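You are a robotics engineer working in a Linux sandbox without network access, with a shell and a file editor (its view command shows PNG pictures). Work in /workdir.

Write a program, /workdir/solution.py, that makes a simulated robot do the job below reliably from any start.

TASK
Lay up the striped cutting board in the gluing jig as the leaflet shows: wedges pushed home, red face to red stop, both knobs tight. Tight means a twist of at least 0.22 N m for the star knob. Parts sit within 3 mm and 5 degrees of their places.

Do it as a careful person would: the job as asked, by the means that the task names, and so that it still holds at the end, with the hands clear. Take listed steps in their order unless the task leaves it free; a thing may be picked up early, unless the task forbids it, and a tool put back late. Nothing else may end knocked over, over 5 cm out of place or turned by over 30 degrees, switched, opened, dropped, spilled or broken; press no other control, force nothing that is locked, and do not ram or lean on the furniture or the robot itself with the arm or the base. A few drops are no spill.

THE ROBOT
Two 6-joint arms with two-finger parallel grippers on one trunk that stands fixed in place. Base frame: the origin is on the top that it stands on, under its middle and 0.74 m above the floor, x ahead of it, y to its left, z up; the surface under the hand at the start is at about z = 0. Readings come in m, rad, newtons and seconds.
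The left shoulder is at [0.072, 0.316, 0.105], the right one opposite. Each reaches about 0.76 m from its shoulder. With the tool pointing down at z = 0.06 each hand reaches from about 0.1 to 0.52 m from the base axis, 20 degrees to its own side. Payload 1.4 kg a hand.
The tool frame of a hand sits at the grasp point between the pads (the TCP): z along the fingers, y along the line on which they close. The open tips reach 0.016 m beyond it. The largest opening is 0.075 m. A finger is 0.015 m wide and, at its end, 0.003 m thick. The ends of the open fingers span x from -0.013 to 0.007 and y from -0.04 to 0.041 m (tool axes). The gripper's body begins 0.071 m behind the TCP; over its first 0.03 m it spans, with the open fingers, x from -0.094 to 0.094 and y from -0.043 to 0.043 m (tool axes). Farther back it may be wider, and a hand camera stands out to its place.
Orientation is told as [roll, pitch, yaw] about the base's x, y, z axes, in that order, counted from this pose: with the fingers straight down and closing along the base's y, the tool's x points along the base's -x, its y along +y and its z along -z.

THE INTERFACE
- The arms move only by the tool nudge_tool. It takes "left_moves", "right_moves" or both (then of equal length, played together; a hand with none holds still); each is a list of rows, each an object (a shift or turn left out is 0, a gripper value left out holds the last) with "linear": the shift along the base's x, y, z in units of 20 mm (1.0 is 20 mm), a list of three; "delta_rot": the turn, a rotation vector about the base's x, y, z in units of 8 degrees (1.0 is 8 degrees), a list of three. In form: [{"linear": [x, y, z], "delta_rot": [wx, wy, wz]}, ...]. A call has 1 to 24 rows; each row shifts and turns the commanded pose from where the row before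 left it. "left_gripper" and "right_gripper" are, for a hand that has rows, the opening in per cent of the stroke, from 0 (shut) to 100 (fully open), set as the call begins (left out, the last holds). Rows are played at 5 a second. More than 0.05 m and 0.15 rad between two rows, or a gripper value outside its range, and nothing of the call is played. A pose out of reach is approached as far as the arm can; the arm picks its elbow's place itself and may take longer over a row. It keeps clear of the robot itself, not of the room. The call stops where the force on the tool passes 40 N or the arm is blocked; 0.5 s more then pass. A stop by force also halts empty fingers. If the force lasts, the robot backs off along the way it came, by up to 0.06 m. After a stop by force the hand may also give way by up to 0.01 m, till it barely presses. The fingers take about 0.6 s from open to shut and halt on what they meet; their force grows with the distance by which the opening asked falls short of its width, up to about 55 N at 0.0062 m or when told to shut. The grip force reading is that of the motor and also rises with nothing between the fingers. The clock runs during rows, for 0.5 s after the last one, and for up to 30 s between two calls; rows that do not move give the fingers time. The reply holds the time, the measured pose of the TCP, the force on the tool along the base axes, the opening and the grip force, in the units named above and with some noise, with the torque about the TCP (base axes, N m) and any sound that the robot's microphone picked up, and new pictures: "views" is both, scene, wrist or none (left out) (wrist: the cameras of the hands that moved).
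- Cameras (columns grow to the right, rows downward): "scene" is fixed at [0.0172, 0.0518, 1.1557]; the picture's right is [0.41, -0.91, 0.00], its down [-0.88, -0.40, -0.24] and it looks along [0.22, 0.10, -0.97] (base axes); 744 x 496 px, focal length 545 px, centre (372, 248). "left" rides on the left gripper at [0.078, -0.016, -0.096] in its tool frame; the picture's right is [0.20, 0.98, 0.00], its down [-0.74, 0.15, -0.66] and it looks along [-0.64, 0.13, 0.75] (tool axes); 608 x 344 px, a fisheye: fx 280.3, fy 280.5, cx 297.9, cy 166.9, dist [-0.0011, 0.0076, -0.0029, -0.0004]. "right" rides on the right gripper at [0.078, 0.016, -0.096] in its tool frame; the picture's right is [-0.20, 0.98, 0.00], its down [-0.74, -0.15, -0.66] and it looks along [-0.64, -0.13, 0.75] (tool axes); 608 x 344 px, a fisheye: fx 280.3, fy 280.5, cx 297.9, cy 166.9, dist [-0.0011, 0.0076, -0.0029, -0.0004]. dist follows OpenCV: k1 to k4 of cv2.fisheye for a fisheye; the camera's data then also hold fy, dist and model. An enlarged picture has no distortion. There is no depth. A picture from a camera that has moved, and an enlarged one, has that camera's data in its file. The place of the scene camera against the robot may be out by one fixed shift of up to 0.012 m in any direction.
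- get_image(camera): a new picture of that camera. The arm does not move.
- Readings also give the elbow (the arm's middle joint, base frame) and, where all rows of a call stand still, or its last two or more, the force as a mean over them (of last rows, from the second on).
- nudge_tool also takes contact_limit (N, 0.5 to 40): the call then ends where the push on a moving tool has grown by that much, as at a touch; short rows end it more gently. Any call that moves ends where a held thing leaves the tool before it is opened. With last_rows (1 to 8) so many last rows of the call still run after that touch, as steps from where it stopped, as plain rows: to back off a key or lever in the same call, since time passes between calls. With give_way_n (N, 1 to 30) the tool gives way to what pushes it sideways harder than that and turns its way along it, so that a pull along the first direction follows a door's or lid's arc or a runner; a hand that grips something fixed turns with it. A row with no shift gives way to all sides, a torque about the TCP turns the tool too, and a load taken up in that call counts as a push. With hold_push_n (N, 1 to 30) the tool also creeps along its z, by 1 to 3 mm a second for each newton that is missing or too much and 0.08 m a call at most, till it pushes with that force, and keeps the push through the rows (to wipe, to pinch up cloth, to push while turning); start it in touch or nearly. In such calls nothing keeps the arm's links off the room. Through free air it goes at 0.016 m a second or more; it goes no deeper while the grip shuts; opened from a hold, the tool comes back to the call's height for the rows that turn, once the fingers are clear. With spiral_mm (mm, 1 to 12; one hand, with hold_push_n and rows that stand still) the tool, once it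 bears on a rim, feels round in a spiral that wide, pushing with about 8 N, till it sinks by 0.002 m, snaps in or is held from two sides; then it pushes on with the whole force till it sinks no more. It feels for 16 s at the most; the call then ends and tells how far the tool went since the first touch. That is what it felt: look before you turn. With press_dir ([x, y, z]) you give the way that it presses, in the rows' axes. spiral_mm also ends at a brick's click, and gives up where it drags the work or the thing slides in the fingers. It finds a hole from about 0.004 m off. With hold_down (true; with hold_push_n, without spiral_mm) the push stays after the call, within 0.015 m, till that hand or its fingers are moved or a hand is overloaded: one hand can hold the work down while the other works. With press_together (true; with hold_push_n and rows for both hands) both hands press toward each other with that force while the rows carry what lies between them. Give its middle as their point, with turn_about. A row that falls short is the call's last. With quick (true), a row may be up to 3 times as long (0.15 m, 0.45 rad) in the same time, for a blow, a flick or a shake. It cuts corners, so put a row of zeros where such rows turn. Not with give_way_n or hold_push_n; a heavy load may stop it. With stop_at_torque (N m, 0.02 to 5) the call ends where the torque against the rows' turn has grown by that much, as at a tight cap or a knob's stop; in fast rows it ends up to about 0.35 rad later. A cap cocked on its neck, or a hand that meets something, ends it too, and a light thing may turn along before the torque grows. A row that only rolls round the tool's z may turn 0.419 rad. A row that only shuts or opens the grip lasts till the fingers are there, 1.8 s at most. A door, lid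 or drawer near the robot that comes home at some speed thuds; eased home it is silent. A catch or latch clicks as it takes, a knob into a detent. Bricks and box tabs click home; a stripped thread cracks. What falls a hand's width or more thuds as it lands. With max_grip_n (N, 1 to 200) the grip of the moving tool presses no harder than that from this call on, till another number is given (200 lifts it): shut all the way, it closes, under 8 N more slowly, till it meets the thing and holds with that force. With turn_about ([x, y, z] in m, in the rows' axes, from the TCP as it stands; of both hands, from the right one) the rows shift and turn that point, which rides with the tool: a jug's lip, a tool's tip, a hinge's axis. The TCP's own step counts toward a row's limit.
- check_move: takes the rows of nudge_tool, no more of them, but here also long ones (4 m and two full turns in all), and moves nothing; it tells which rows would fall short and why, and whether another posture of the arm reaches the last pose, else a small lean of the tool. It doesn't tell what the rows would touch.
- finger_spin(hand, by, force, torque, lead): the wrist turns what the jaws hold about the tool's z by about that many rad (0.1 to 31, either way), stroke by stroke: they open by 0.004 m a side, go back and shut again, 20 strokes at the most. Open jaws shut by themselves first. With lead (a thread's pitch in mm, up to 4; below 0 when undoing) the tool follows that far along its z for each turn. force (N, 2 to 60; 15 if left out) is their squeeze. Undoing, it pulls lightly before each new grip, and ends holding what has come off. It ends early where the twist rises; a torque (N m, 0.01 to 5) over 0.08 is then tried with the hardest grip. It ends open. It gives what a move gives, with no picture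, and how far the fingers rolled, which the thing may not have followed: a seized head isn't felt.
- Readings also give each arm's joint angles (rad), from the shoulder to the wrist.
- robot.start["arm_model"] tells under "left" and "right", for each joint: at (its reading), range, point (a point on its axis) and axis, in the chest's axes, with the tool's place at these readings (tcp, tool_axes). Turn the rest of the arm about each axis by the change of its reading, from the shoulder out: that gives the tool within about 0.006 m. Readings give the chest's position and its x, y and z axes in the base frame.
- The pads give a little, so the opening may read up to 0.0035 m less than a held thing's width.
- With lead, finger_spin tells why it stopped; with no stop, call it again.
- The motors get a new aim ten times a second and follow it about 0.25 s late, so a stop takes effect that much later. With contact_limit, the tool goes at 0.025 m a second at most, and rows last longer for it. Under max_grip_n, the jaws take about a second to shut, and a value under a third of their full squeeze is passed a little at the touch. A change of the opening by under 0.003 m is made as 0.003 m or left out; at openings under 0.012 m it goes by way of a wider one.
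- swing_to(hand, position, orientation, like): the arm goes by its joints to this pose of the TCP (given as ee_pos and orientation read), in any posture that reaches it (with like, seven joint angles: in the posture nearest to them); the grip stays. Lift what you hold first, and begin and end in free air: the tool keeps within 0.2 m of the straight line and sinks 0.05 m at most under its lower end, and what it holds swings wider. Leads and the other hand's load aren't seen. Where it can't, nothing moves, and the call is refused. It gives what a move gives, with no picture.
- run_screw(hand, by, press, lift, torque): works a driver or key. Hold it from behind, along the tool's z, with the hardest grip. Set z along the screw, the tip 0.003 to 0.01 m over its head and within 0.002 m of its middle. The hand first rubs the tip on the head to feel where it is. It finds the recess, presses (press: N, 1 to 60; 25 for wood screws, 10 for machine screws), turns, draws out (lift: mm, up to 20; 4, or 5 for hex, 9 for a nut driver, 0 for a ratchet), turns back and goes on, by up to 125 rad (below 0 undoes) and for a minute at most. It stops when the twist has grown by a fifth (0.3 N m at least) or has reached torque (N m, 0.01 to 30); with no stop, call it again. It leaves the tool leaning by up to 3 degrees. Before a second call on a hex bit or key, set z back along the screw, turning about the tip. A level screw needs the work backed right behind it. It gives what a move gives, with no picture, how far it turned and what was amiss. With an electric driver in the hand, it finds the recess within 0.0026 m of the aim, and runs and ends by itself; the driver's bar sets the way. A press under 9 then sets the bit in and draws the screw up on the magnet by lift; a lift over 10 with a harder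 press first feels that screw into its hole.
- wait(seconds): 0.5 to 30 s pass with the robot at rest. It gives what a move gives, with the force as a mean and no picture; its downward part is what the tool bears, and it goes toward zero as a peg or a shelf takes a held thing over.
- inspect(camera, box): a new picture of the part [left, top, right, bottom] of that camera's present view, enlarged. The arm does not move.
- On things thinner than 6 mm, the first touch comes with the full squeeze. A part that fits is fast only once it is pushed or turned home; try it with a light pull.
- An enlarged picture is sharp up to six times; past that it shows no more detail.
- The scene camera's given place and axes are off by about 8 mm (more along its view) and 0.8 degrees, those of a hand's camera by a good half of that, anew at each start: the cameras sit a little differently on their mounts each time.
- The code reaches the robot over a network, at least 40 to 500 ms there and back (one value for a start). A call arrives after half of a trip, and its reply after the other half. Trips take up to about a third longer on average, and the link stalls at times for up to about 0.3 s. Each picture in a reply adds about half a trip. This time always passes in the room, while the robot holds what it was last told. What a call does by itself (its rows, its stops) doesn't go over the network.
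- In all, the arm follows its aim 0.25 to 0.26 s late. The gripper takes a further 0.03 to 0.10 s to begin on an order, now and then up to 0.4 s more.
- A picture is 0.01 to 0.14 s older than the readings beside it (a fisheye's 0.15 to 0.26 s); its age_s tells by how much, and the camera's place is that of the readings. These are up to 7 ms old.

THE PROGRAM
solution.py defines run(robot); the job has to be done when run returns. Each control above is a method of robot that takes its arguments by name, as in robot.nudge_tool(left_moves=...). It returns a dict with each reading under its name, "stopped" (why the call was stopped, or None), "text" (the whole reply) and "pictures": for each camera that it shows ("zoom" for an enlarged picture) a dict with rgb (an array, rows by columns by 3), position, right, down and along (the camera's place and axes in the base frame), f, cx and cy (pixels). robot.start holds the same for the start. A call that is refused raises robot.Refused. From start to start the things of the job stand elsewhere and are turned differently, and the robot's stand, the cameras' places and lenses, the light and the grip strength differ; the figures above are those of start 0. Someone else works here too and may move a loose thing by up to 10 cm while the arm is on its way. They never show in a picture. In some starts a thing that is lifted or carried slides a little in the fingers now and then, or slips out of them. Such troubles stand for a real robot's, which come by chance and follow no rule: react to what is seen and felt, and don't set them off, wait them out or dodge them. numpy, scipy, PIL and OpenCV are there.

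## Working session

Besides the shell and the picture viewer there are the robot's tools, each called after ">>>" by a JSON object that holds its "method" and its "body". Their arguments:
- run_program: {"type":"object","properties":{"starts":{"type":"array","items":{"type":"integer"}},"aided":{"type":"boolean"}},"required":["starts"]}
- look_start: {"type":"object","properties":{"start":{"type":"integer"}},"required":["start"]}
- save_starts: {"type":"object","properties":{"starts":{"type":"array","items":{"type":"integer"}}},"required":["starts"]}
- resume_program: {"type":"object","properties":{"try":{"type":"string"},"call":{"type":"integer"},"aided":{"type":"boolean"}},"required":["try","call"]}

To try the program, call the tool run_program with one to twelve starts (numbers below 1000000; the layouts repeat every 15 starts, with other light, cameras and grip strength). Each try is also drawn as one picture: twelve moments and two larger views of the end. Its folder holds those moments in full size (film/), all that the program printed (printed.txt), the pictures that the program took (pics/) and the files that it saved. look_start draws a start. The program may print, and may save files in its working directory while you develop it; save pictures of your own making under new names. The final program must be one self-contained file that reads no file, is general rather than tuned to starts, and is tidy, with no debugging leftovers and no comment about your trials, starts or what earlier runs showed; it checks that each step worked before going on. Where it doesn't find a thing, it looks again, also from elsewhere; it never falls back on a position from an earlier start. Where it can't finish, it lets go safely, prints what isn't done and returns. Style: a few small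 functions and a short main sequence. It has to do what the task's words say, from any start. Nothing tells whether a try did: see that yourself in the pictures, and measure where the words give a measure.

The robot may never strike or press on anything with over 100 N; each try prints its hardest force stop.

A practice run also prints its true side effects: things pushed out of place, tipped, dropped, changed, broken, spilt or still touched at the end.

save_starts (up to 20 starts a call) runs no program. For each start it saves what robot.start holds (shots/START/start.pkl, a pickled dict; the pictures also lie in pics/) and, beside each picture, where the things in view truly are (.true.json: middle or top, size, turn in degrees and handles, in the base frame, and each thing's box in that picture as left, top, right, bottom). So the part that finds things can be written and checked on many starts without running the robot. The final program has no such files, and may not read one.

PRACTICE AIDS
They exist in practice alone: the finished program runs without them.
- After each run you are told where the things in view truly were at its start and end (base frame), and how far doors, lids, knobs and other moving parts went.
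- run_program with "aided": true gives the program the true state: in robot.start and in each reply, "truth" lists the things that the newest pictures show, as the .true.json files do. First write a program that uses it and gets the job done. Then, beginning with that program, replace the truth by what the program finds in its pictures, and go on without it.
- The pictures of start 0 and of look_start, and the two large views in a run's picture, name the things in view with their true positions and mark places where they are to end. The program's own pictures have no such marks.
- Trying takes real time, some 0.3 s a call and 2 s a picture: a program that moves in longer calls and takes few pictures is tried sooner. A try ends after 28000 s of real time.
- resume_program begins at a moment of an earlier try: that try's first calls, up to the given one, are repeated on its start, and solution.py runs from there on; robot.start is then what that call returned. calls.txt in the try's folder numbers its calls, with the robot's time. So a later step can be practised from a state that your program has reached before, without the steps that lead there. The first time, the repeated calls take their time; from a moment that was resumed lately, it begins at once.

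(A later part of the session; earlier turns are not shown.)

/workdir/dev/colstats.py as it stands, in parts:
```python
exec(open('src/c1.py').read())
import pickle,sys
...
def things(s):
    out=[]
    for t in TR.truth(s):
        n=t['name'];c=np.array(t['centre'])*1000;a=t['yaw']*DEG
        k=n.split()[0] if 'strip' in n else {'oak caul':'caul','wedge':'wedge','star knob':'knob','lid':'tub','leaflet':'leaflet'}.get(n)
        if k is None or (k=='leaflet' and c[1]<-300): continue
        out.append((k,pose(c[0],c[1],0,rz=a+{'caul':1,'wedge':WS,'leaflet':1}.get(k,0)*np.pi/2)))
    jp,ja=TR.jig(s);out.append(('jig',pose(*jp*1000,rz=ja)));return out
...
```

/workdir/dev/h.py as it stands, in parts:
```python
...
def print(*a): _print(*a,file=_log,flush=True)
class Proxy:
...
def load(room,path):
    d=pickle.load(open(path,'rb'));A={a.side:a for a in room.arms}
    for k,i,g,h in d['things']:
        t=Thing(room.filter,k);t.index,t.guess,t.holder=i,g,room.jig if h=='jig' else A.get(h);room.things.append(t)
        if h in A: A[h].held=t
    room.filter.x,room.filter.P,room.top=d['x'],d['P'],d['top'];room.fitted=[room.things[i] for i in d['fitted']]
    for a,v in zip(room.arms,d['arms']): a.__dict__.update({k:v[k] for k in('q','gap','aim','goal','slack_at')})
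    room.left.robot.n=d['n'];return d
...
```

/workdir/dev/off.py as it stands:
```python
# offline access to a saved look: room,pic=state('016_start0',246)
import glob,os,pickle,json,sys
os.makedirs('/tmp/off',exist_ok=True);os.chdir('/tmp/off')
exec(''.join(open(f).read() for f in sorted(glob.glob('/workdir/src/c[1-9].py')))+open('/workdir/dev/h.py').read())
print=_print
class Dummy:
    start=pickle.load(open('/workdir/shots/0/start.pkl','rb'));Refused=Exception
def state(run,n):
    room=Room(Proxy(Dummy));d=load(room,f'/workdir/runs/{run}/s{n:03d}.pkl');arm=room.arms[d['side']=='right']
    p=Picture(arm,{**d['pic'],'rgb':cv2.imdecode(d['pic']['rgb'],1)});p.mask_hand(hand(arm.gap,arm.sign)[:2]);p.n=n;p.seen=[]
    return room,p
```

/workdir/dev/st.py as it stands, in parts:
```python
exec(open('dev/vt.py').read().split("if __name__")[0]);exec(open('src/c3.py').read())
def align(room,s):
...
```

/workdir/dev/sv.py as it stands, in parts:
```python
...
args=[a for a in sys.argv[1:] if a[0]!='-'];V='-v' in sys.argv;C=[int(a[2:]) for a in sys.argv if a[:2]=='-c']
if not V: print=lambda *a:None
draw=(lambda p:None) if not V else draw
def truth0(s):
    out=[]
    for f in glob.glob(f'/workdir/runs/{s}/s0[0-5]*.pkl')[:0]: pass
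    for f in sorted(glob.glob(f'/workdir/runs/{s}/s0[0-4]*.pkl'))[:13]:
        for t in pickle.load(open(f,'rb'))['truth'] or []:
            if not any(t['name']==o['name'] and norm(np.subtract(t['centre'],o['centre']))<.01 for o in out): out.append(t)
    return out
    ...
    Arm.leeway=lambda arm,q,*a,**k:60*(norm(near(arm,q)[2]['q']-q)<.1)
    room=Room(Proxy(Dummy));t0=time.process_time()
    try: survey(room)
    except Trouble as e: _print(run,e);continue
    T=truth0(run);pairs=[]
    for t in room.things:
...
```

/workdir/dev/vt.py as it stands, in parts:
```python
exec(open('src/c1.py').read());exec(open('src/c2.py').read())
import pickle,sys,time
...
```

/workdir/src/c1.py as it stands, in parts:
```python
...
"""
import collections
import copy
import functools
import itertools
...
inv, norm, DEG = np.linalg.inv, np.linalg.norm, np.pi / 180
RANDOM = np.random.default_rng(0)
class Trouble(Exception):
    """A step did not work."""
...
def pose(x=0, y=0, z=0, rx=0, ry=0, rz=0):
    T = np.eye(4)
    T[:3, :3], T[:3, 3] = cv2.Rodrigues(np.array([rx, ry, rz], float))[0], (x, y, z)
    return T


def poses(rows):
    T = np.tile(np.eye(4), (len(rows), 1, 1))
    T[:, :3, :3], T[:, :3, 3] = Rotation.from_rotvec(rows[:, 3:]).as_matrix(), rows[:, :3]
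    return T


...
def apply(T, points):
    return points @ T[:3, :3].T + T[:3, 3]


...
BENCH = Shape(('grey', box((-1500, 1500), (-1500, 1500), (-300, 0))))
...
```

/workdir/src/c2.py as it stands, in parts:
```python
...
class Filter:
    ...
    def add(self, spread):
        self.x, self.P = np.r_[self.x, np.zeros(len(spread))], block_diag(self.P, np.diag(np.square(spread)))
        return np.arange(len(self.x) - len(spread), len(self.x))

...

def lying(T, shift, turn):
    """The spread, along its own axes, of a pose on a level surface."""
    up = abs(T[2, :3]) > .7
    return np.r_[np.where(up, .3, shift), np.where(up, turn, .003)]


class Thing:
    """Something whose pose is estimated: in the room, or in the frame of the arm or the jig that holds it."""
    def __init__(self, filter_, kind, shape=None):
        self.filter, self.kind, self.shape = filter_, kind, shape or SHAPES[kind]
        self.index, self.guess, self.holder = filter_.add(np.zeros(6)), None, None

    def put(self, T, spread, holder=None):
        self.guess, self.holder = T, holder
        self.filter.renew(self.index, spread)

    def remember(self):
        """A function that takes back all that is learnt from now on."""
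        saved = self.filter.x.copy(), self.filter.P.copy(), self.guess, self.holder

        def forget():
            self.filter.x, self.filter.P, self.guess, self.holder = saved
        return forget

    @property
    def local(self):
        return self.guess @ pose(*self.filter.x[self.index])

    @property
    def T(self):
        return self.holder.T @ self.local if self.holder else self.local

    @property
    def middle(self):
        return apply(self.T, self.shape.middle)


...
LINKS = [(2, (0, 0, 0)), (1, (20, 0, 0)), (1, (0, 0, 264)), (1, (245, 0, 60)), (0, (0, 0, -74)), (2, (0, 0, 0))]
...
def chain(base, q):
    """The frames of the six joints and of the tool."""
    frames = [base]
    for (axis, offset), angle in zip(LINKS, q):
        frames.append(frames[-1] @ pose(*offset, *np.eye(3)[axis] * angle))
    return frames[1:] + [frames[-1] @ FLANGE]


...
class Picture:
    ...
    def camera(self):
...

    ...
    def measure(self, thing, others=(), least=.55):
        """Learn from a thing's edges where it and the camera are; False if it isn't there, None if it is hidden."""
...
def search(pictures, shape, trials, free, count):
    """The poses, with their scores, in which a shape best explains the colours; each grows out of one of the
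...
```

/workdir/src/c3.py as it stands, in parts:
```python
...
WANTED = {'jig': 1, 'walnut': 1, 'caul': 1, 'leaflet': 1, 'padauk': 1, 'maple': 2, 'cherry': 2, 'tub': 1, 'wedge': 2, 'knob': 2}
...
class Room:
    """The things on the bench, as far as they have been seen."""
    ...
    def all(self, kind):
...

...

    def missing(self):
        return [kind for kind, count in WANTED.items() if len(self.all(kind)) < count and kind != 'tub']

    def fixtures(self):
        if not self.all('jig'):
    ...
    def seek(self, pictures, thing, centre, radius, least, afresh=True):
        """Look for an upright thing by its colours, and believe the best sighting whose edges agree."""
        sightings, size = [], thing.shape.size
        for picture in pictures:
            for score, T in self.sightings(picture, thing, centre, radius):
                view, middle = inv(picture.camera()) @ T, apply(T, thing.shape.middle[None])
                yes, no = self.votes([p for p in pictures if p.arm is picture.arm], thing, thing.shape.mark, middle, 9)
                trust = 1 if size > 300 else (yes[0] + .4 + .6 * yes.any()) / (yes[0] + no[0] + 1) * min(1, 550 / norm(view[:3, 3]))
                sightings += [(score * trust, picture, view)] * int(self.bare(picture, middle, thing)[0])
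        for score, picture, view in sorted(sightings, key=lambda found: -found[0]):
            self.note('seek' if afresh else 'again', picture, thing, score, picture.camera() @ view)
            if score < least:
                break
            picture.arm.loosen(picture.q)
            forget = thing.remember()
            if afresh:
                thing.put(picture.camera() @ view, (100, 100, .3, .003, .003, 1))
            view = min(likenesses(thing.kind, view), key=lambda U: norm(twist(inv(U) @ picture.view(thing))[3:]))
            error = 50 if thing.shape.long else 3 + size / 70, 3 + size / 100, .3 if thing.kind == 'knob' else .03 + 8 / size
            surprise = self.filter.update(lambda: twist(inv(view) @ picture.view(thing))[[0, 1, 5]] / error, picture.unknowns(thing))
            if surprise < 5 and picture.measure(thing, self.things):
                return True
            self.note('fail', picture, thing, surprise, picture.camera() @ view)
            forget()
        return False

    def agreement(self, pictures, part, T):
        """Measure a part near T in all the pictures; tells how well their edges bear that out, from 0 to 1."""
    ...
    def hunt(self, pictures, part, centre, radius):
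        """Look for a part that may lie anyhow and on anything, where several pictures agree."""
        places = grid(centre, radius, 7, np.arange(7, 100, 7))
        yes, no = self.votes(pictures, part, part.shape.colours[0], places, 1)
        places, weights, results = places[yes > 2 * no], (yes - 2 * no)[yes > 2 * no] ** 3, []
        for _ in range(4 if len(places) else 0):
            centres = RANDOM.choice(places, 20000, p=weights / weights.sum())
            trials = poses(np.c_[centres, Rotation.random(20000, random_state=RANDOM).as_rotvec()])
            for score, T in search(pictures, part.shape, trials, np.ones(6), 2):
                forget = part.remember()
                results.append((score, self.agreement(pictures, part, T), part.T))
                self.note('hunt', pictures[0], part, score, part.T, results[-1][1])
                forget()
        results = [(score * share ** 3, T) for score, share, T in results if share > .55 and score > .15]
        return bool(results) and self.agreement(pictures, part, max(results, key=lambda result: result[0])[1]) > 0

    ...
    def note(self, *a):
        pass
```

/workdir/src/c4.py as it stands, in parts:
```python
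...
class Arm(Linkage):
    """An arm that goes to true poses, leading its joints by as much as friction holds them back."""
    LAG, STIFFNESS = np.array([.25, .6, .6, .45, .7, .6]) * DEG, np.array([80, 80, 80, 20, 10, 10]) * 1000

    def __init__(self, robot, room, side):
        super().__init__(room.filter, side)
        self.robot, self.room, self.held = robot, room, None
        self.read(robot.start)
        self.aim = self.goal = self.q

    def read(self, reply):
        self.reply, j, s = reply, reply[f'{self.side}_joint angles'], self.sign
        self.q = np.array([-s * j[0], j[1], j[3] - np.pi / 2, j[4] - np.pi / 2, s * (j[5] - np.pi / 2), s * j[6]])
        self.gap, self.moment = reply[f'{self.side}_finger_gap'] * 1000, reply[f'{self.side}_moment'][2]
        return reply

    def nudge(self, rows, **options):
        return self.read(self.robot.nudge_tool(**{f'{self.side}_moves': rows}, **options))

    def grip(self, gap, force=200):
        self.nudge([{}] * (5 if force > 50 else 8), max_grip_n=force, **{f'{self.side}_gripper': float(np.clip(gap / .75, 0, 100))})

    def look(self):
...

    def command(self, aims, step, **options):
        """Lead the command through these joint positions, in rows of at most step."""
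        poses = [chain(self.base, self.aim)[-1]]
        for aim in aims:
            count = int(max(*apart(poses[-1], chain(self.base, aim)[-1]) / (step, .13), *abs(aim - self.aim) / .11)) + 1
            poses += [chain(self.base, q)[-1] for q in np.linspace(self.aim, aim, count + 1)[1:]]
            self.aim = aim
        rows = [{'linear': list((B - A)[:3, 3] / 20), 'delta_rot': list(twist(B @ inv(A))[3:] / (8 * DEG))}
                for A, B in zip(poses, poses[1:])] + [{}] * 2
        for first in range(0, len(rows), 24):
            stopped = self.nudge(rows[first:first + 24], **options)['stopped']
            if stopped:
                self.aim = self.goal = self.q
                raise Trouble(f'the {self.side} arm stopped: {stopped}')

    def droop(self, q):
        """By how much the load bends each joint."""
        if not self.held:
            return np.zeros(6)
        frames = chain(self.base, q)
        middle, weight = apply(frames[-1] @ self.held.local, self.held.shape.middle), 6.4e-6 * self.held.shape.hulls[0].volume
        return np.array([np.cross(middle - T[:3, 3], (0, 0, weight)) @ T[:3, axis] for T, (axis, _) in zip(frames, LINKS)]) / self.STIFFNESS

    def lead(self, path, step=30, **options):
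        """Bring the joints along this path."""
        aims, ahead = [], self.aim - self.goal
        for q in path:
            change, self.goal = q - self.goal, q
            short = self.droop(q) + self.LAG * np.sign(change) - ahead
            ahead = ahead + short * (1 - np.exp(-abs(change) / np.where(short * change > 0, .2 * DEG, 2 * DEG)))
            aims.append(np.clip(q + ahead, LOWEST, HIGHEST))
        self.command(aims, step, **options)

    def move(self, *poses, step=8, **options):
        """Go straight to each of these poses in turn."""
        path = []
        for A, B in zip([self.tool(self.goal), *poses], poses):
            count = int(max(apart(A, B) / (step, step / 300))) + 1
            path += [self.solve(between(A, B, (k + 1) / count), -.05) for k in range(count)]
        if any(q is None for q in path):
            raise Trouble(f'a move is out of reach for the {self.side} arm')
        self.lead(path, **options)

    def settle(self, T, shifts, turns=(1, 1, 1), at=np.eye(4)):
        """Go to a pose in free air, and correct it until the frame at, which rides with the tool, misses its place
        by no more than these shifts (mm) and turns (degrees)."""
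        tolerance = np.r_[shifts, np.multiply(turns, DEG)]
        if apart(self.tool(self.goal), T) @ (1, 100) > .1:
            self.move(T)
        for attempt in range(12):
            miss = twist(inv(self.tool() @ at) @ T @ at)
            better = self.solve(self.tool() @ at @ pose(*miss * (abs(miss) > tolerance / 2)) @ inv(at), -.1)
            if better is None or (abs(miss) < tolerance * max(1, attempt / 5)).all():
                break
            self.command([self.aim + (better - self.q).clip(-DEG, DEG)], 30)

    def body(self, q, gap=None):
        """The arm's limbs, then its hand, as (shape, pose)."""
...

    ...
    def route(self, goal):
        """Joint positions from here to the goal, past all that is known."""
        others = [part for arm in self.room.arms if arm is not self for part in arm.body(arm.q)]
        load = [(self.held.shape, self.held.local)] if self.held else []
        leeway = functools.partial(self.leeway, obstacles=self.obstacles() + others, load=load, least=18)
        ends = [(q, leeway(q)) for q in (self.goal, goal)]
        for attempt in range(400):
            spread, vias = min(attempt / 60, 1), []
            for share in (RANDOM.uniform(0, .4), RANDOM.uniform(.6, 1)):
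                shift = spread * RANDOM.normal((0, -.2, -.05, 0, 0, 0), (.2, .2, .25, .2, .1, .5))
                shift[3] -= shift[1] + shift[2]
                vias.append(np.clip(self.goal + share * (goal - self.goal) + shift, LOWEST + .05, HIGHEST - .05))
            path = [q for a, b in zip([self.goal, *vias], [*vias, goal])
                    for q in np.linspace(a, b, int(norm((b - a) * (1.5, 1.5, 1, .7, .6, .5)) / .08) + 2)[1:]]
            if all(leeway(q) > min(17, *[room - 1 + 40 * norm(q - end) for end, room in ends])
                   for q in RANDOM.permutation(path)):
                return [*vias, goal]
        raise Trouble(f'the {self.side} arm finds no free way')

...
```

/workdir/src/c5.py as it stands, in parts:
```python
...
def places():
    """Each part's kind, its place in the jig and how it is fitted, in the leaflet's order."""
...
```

```bash
cd /workdir && cat > /tmp/lf.py <<'E'
s=open('/workdir/dev/sv.py').read().replace("    room=Room(Proxy(Dummy));t0","    WANTED={'jig':1,'leaflet':1};room=Room(Proxy(Dummy));t0").replace("if not V: print=lambda *a:None","has=lambda a,w:any(isinstance(x,str) and x==w for x in a);print=lambda *a:(_print(*a) if has(a,'seek') else _print('  ',a[0][-3:],*a[2:4],end='')) if has(a,'leaflet') else 0").replace("T=truth0(run);","_print();_print(run,[np.array(o['centre'])*1000-room.all('leaflet')[0].middle for o in truth0(run) if 'leaf' in o['name']]);continue;")
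exec(s)
E
for c in 1 2 3; do OMP_NUM_THREADS=1 python3 /tmp/lf.py -c$c 030_start18 031_start23 031_start26 2>&1 | cut -c1-260; done
```

```text
     seek #16 leaflet 0.51 [615.48 206.67 133.  ] 11 tilt 0
   #16 False share 0.40       #16 leaflet     seek #16 leaflet 0.47 [605.74 207.93 132.85] 12 tilt 0
   #16 False share 0.40       #16 leaflet     seek #12 leaflet 0.42 [656.32 239.3  132.74] 7 tilt 0
   #12 False share 0.32       #12 leaflet     seek #19 leaflet 0.37 [590.11 233.3  132.75] 6 tilt 0
   #19 True share 0.61   e#6 False share 0.53   e#9 True share 0.99   #12 True share 1.00   #16 True share 0.81   #19 True share 0.77   #22 True share 0.96
030_start18 [array([4.  , 6.08, 0.19])]
     seek #18 leaflet 0.56 [603.22 287.82 133.  ] -1 tilt 0
   #18 True share 0.92   e#5 True share 0.82   e#8 True share 1.00   #11 True share 0.94   #15 True share 0.84   #18 True share 0.87   #21 True share 1.00
031_start23 [array([15.27, -5.76, -0.57]), array([ -19.73, -955.76,   -0.57])]
     seek #18 leaflet 0.50 [609.45 227.98 133.  ] -15 tilt 0
   #18 False share 0.23       #18 leaflet     seek #18 leaflet 0.46 [578.99 198.05 133.  ] 5 tilt 0
   #18 True share 0.97   e#5 True share 1.00   e#8 True share 1.00   #11 True share 1.00   #15 True share 0.76   #18 True share 0.99   #21 True share 0.90
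031_start26 [array([-1.12,  0.96, -0.15])]
     seek #19 leaflet 0.56 [632.7  271.69 133.  ] 10 tilt 0
   #19 True share 0.70   e#6 False share 0.34   e#9 False share 0.46   #12 False share 0.41   #16 True share 0.70   #19 True share 0.66   #22 False share 0.40
030_start18 [array([ -9.58, -33.28,  -0.07])]
     seek #18 leaflet 0.51 [581.98 284.7  133.  ] -8 tilt 0
   #18 False share 0.38       #18 leaflet     seek #18 leaflet 0.47 [634.9  248.39 133.54] -9 tilt 0
   #18 False share 0.55       #18 leaflet     seek #21 leaflet 0.43 [589.62 305.41 133.64] -3 tilt 0
   #21 True share 0.94   e#5 True share 0.80   e#8 True share 1.00   #11 True share 0.94   #15 True share 0.81   #18 True share 0.82   #21 True share 1.00
031_start23 [array([16.98, -5.88, -0.83]), array([ -18.02, -955.88,   -0.83])]
     seek #18 leaflet 0.55 [610.91 186.57 133.  ] 7 tilt 0
   #18 True share 0.95   e#5 True share 1.00   e#8 True share 1.00   #11 True share 1.00   #15 True share 0.77   #18 True share 0.99   #21 True share 0.90
031_start26 [array([-1.47,  1.32, -0.14])]
     seek #19 leaflet 0.56 [612.38 236.21 133.  ] -0 tilt 0
   #19 True share 0.74   e#6 True share 0.76   e#9 True share 0.97   #12 True share 1.00   #16 True share 0.81   #19 True share 0.86   #22 True share 0.96
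030_start18 [array([ 2.43,  5.81, -0.23])]
     seek #18 leaflet 0.53 [599.86 290.58 133.  ] -2 tilt 0
   #18 True share 0.92   e#5 True share 0.82   e#8 True share 1.00   #11 True share 0.94   #15 True share 0.84   #18 True share 0.87   #21 True share 1.00
031_start23 [array([15.3 , -5.81, -0.56]), array([ -19.7 , -955.81,   -0.56])]
     seek #18 leaflet 0.55 [612.49 205.9  133.  ] 1 tilt 0
   #18 True share 0.96   e#5 True share 0.80   e#8 True share 0.64   #11 True share 1.00   #15 True share 0.69   #18 True share 0.86   #21 True share 0.89
031_start26 [array([-5.72,  0.78,  0.01])]
```

```bash
cd /workdir && python3 - <<'E'
def sub(path, a, b, n=1):
    s=open(path).read(); assert s.count(a)>=1,(path,a); open(path,'w').write(s.replace(a,b) if n==0 else s.replace(a,b,n))
c3='src/c3.py'
sub(c3,'''        for score, picture, view in sorted(sightings, key=lambda found: -found[0]):
            self.note('seek' if afresh else 'again', picture, thing, score, picture.camera() @ view)
            if score < least:
                break
''','''        sightings = sorted([found for found in sightings if found[0] >= least], key=lambda found: -found[0])
        for share, (score, picture, view) in itertools.product((.8, .55) if thing.kind == 'leaflet' else (.55,), sightings):
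            self.note('seek' if afresh else 'again', picture, thing, score, picture.camera() @ view)
''')
sub(c3,"if surprise < 5 and picture.measure(thing, self.things):","if surprise < 5 and picture.measure(thing, self.things, share):")
E
python3 - <<'E'
import pickle,glob
for run in sorted(glob.glob('/workdir/runs/03[01]*')):
    o=[]
    for f in sorted(glob.glob(f'{run}/s0[0-4]*.pkl'))[:13]:
        for t in pickle.load(open(f,'rb'))['truth'] or []:
            if not any(w in t['name'] for w in('strip','wedge','caul','knob')) and (t['name'],t['centre']) not in o: o.append((t['name'],t['centre']))
    print(run[-2:],o)
E
```

```text
16 [('lid', [0.637, -0.31, 0.088]), ('hand cleaner tub', [0.637, -0.31, 0.045]), ('leaflet', [0.61, 0.154, 0.133])]
17 [('lid', [0.637, -0.21, 0.088]), ('hand cleaner tub', [0.637, -0.21, 0.045]), ('leaflet', [0.601, 0.272, 0.133]), ('leaflet', [0.586, -0.67, 0.133]), ('narrow rail', [0.172, -0.641, 0.01])]
18 [('lid', [0.637, -0.26, 0.088]), ('hand cleaner tub', [0.637, -0.26, 0.045]), ('leaflet', [0.591, 0.235, 0.133])]
19 [('lid', [0.637, -0.26, 0.088]), ('hand cleaner tub', [0.637, -0.26, 0.045]), ('leaflet', [0.603, 0.18, 0.133])]
20 [('lid', [0.637, -0.21, 0.088]), ('hand cleaner tub', [0.637, -0.21, 0.045]), ('leaflet', [0.612, 0.298, 0.133]), ('leaflet', [0.586, -0.67, 0.133]), ('narrow rail', [0.172, -0.641, 0.01])]
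21 [('lid', [0.637, -0.21, 0.088]), ('hand cleaner tub', [0.637, -0.21, 0.045]), ('leaflet', [0.623, 0.251, 0.133]), ('leaflet', [0.586, -0.67, 0.133]), ('narrow rail', [0.172, -0.641, 0.01])]
22 [('lid', [0.267, -0.351, 0.088]), ('hand cleaner tub', [0.267, -0.351, 0.045]), ('leaflet', [0.627, 0.035, 0.133])]
23 [('lid', [0.637, -0.21, 0.088]), ('hand cleaner tub', [0.637, -0.21, 0.045]), ('leaflet', [0.621, 0.28, 0.133]), ('leaflet', [0.586, -0.67, 0.133]), ('narrow rail', [0.172, -0.641, 0.01])]
24 [('lid', [0.637, -0.26, 0.088]), ('hand cleaner tub', [0.637, -0.26, 0.045]), ('leaflet', [0.622, 0.234, 0.133])]
25 [('lid', [0.637, -0.26, 0.088]), ('hand cleaner tub', [0.637, -0.26, 0.045]), ('leaflet', [0.63, 0.263, 0.133])]
26 [('lid', [0.637, -0.26, 0.088]), ('hand cleaner tub', [0.637, -0.26, 0.045]), ('leaflet', [0.605, 0.188, 0.133])]
27 [('lid', [0.587, -0.21, 0.088]), ('hand cleaner tub', [0.587, -0.21, 0.045]), ('leaflet', [0.577, 0.235, 0.133]), ('leaflet', [0.536, -0.67, 0.133])]
28 [('lid', [0.587, -0.21, 0.088]), ('hand cleaner tub', [0.587, -0.21, 0.045]), ('leaflet', [0.547, 0.278, 0.133]), ('leaflet', [0.536, -0.67, 0.133])]
29 [('lid', [0.637, -0.26, 0.088]), ('hand cleaner tub', [0.637, -0.26, 0.045]), ('leaflet', [0.591, 0.271, 0.133])]
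```

```bash
cd /workdir && python3 - <<'E'
def sub(path, a, b, n=1):
    s=open(path).read(); assert s.count(a)>=1,(path,a); open(path,'w').write(s.replace(a,b) if n==0 else s.replace(a,b,n))
c1,c2,c3,c4='src/c1.py','src/c2.py','src/c3.py','src/c4.py'
sub(c1,"import collections\n","import collections\nimport contextlib\n")
sub(c2,'''def lying(T, shift, turn):
    """The spread, along its own axes, of a pose on a level surface."""
    up = abs(T[2, :3]) > .7
    return np.r_[np.where(up, .3, shift), np.where(up, turn, .003)]


''','')
sub(c2,"self.index, self.guess, self.holder = filter_.add(np.zeros(6)), None, None","self.index, self.guess, self.holder, self.place = filter_.add(np.zeros(6)), None, None, None")
sub(c3,'''    def missing(self):
        return [kind for kind, count in WANTED.items() if len(self.all(kind)) < count and kind != 'tub']

''','''    def loose(self, kind):
        """The parts of a kind that are not fitted yet; if none has been seen, one whose place is unknown."""
        if all(part in self.fitted for part in self.all(kind)):
            self.things.append(Thing(self.filter, kind))
            self.things[-1].put(pose(300, 0, -1000), np.zeros(6))
        return [part for part in self.all(kind) if part not in self.fitted]

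''')
sub(c3,'''        places, weights, results = places[yes > 2 * no], (yes - 2 * no)[yes > 2 * no] ** 3, []
        for _ in range(4 if len(places) else 0):
            centres = RANDOM.choice(places, 20000, p=weights / weights.sum())
            trials = poses(np.c_[centres, Rotation.random(20000, random_state=RANDOM).as_rotvec()])
            for score, T in search(pictures, part.shape, trials, np.ones(6), 2):
                forget = part.remember()
                results.append((score, self.agreement(pictures, part, T), part.T))
                self.note('hunt', pictures[0], part, score, part.T, results[-1][1])
                forget()
        results = [(score * share ** 3, T) for score, share, T in results if share > .55 and score > .15]
''','''        places, weights = places[yes > 2 * no], (yes - 2 * no)[yes > 2 * no] ** 3
        sightings, results = search(pictures, part.shape, (part.T @ pose(*part.shape.middle))[None], np.ones(6), 1), []
        for _ in range(4 if len(places) else 0):
            centres = RANDOM.choice(places, 20000, p=weights / weights.sum())
            trials = poses(np.c_[centres, Rotation.random(20000, random_state=RANDOM).as_rotvec()])
            sightings += search(pictures, part.shape, trials, np.ones(6), 2)
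        for score, T in sightings:
            forget = part.remember()
            share = self.agreement(pictures, part, T)
            self.note('hunt', pictures[0], part, score, part.T, share)
            results += [(score * share ** 3, part.T)] * int(share > .55 and score > .15)
            forget()
''')
sub(c4,'''    LAG, STIFFNESS = np.array([.25, .6, .6, .45, .7, .6]) * DEG, np.array([80, 80, 80, 20, 10, 10]) * 1000
''','''    STIFFNESS = np.array([80, 80, 80, 20, 10, 10]) * 1000
''')
sub(c4,'''        return self.read(self.robot.nudge_tool(**{f'{self.side}_moves': rows}, **options))
''','''        try:
            return self.read(self.robot.nudge_tool(**{f'{self.side}_moves': rows}, **options))
        except self.robot.Refused as refusal:
            raise Trouble(f'a move was refused: {refusal}') from refusal
''')
sub(c4,'''    def grip(self, gap, force=200):
        self.nudge([{}] * (5 if force > 50 else 8), max_grip_n=force, **{f'{self.side}_gripper': float(np.clip(gap / .75, 0, 100))})
''','''    def grip(self, gap):
        self.nudge([{}] * 5, **{f'{self.side}_gripper': float(np.clip(gap / .75, 0, 100))})
''')
sub(c4,"    def command(self, aims, step, **options):","    def command(self, aims, step):")
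sub(c4,'''            stopped = self.nudge(rows[first:first + 24], **options)['stopped']
            if stopped:
                self.aim = self.goal = self.q
                raise Trouble(f'the {self.side} arm stopped: {stopped}')

    def droop(self, q):
        """By how much the load bends each joint."""
        if not self.held:
            return np.zeros(6)
        frames = chain(self.base, q)
        middle, weight = apply(frames[-1] @ self.held.local, self.held.shape.middle), 6.4e-6 * self.held.shape.hulls[0].volume
        return np.array([np.cross(middle - T[:3, 3], (0, 0, weight)) @ T[:3, axis] for T, (axis, _) in zip(frames, LINKS)]) / self.STIFFNESS

    def lead(self, path, step=30, **options):''','''            stopped = self.nudge(rows[first:first + 24])['stopped']
            if stopped or self.dropped():
                self.aim = self.goal = self.q
                raise Trouble(f'the {self.held.kind} has slipped out' if self.dropped() else f'the {self.side} arm {stopped}')

    def dropped(self):
        return self.held and self.gap < 8

    def lag(self, q, way):
        """How far friction, which grows with the reach, and the load keep the joints from their command."""
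        frames = chain(pose(), q)
        reach = norm((frames[4] + .6 * frames[2])[:2, 3]) / 500
        lag = (way * (.2, .15 + 1.1 * reach, .8, .57, .65, .6) - (0, .15, .12, 0, 0, 0)) * DEG
        if self.held:
            middle, weight = apply(frames[-1] @ self.held.local, self.held.shape.middle), 6.4e-6 * self.held.shape.hulls[0].volume
            lag += [np.cross(middle - T[:3, 3], (0, 0, weight)) @ T[:3, axis] for T, (axis, _) in zip(frames, LINKS)] / self.STIFFNESS
        return lag

    def lead(self, path, step):''')
sub(c4,"short = self.droop(q) + self.LAG * np.sign(change) - ahead","short = self.lag(q, np.sign(change)) - ahead")
sub(c4,"self.command(aims, step, **options)","self.command(aims, step)")
sub(c4,"def move(self, *poses, step=8, **options):","def move(self, *poses, step=8):")
sub(c4,"self.lead(path, **options)","self.lead(path, 30)")
sub(c4,"turns=(1, 1, 1), at=np.eye(4)):","turns=(1, 1, 1), at=np.eye(4), tries=12):")
sub(c4,"for attempt in range(12):","for attempt in range(tries):")
sub(c4,"others = [part for arm in self.room.arms if arm is not self for part in arm.body(arm.q)]","others = self.other.body(self.other.q) + [(BENCH, pose())]")
sub(c4,'''    def read(self, reply):''','''    @property
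    def other(self):
        return self.room.arms[self.side == 'left']

    def read(self, reply):''')
E
grep -n "poses" src/c4.py
```

```text
11:    """An arm that goes to true poses, leading its joints by as much as friction holds them back."""
54:        poses = [chain(self.base, self.aim)[-1]]
56:            count = int(max(*apart(poses[-1], chain(self.base, aim)[-1]) / (step, .13), *abs(aim - self.aim) / .11)) + 1
57:            poses += [chain(self.base, q)[-1] for q in np.linspace(self.aim, aim, count + 1)[1:]]
60:                for A, B in zip(poses, poses[1:])] + [{}] * 2
90:    def move(self, *poses, step=8):
91:        """Go straight to each of these poses in turn."""
93:        for A, B in zip([self.tool(self.goal), *poses], poses):
168:    def first_free(self, poses, obstacles, gap=None):
169:        """The number of the first of these poses that is within reach and leaves room."""
170:        for number, T in enumerate(poses):
```

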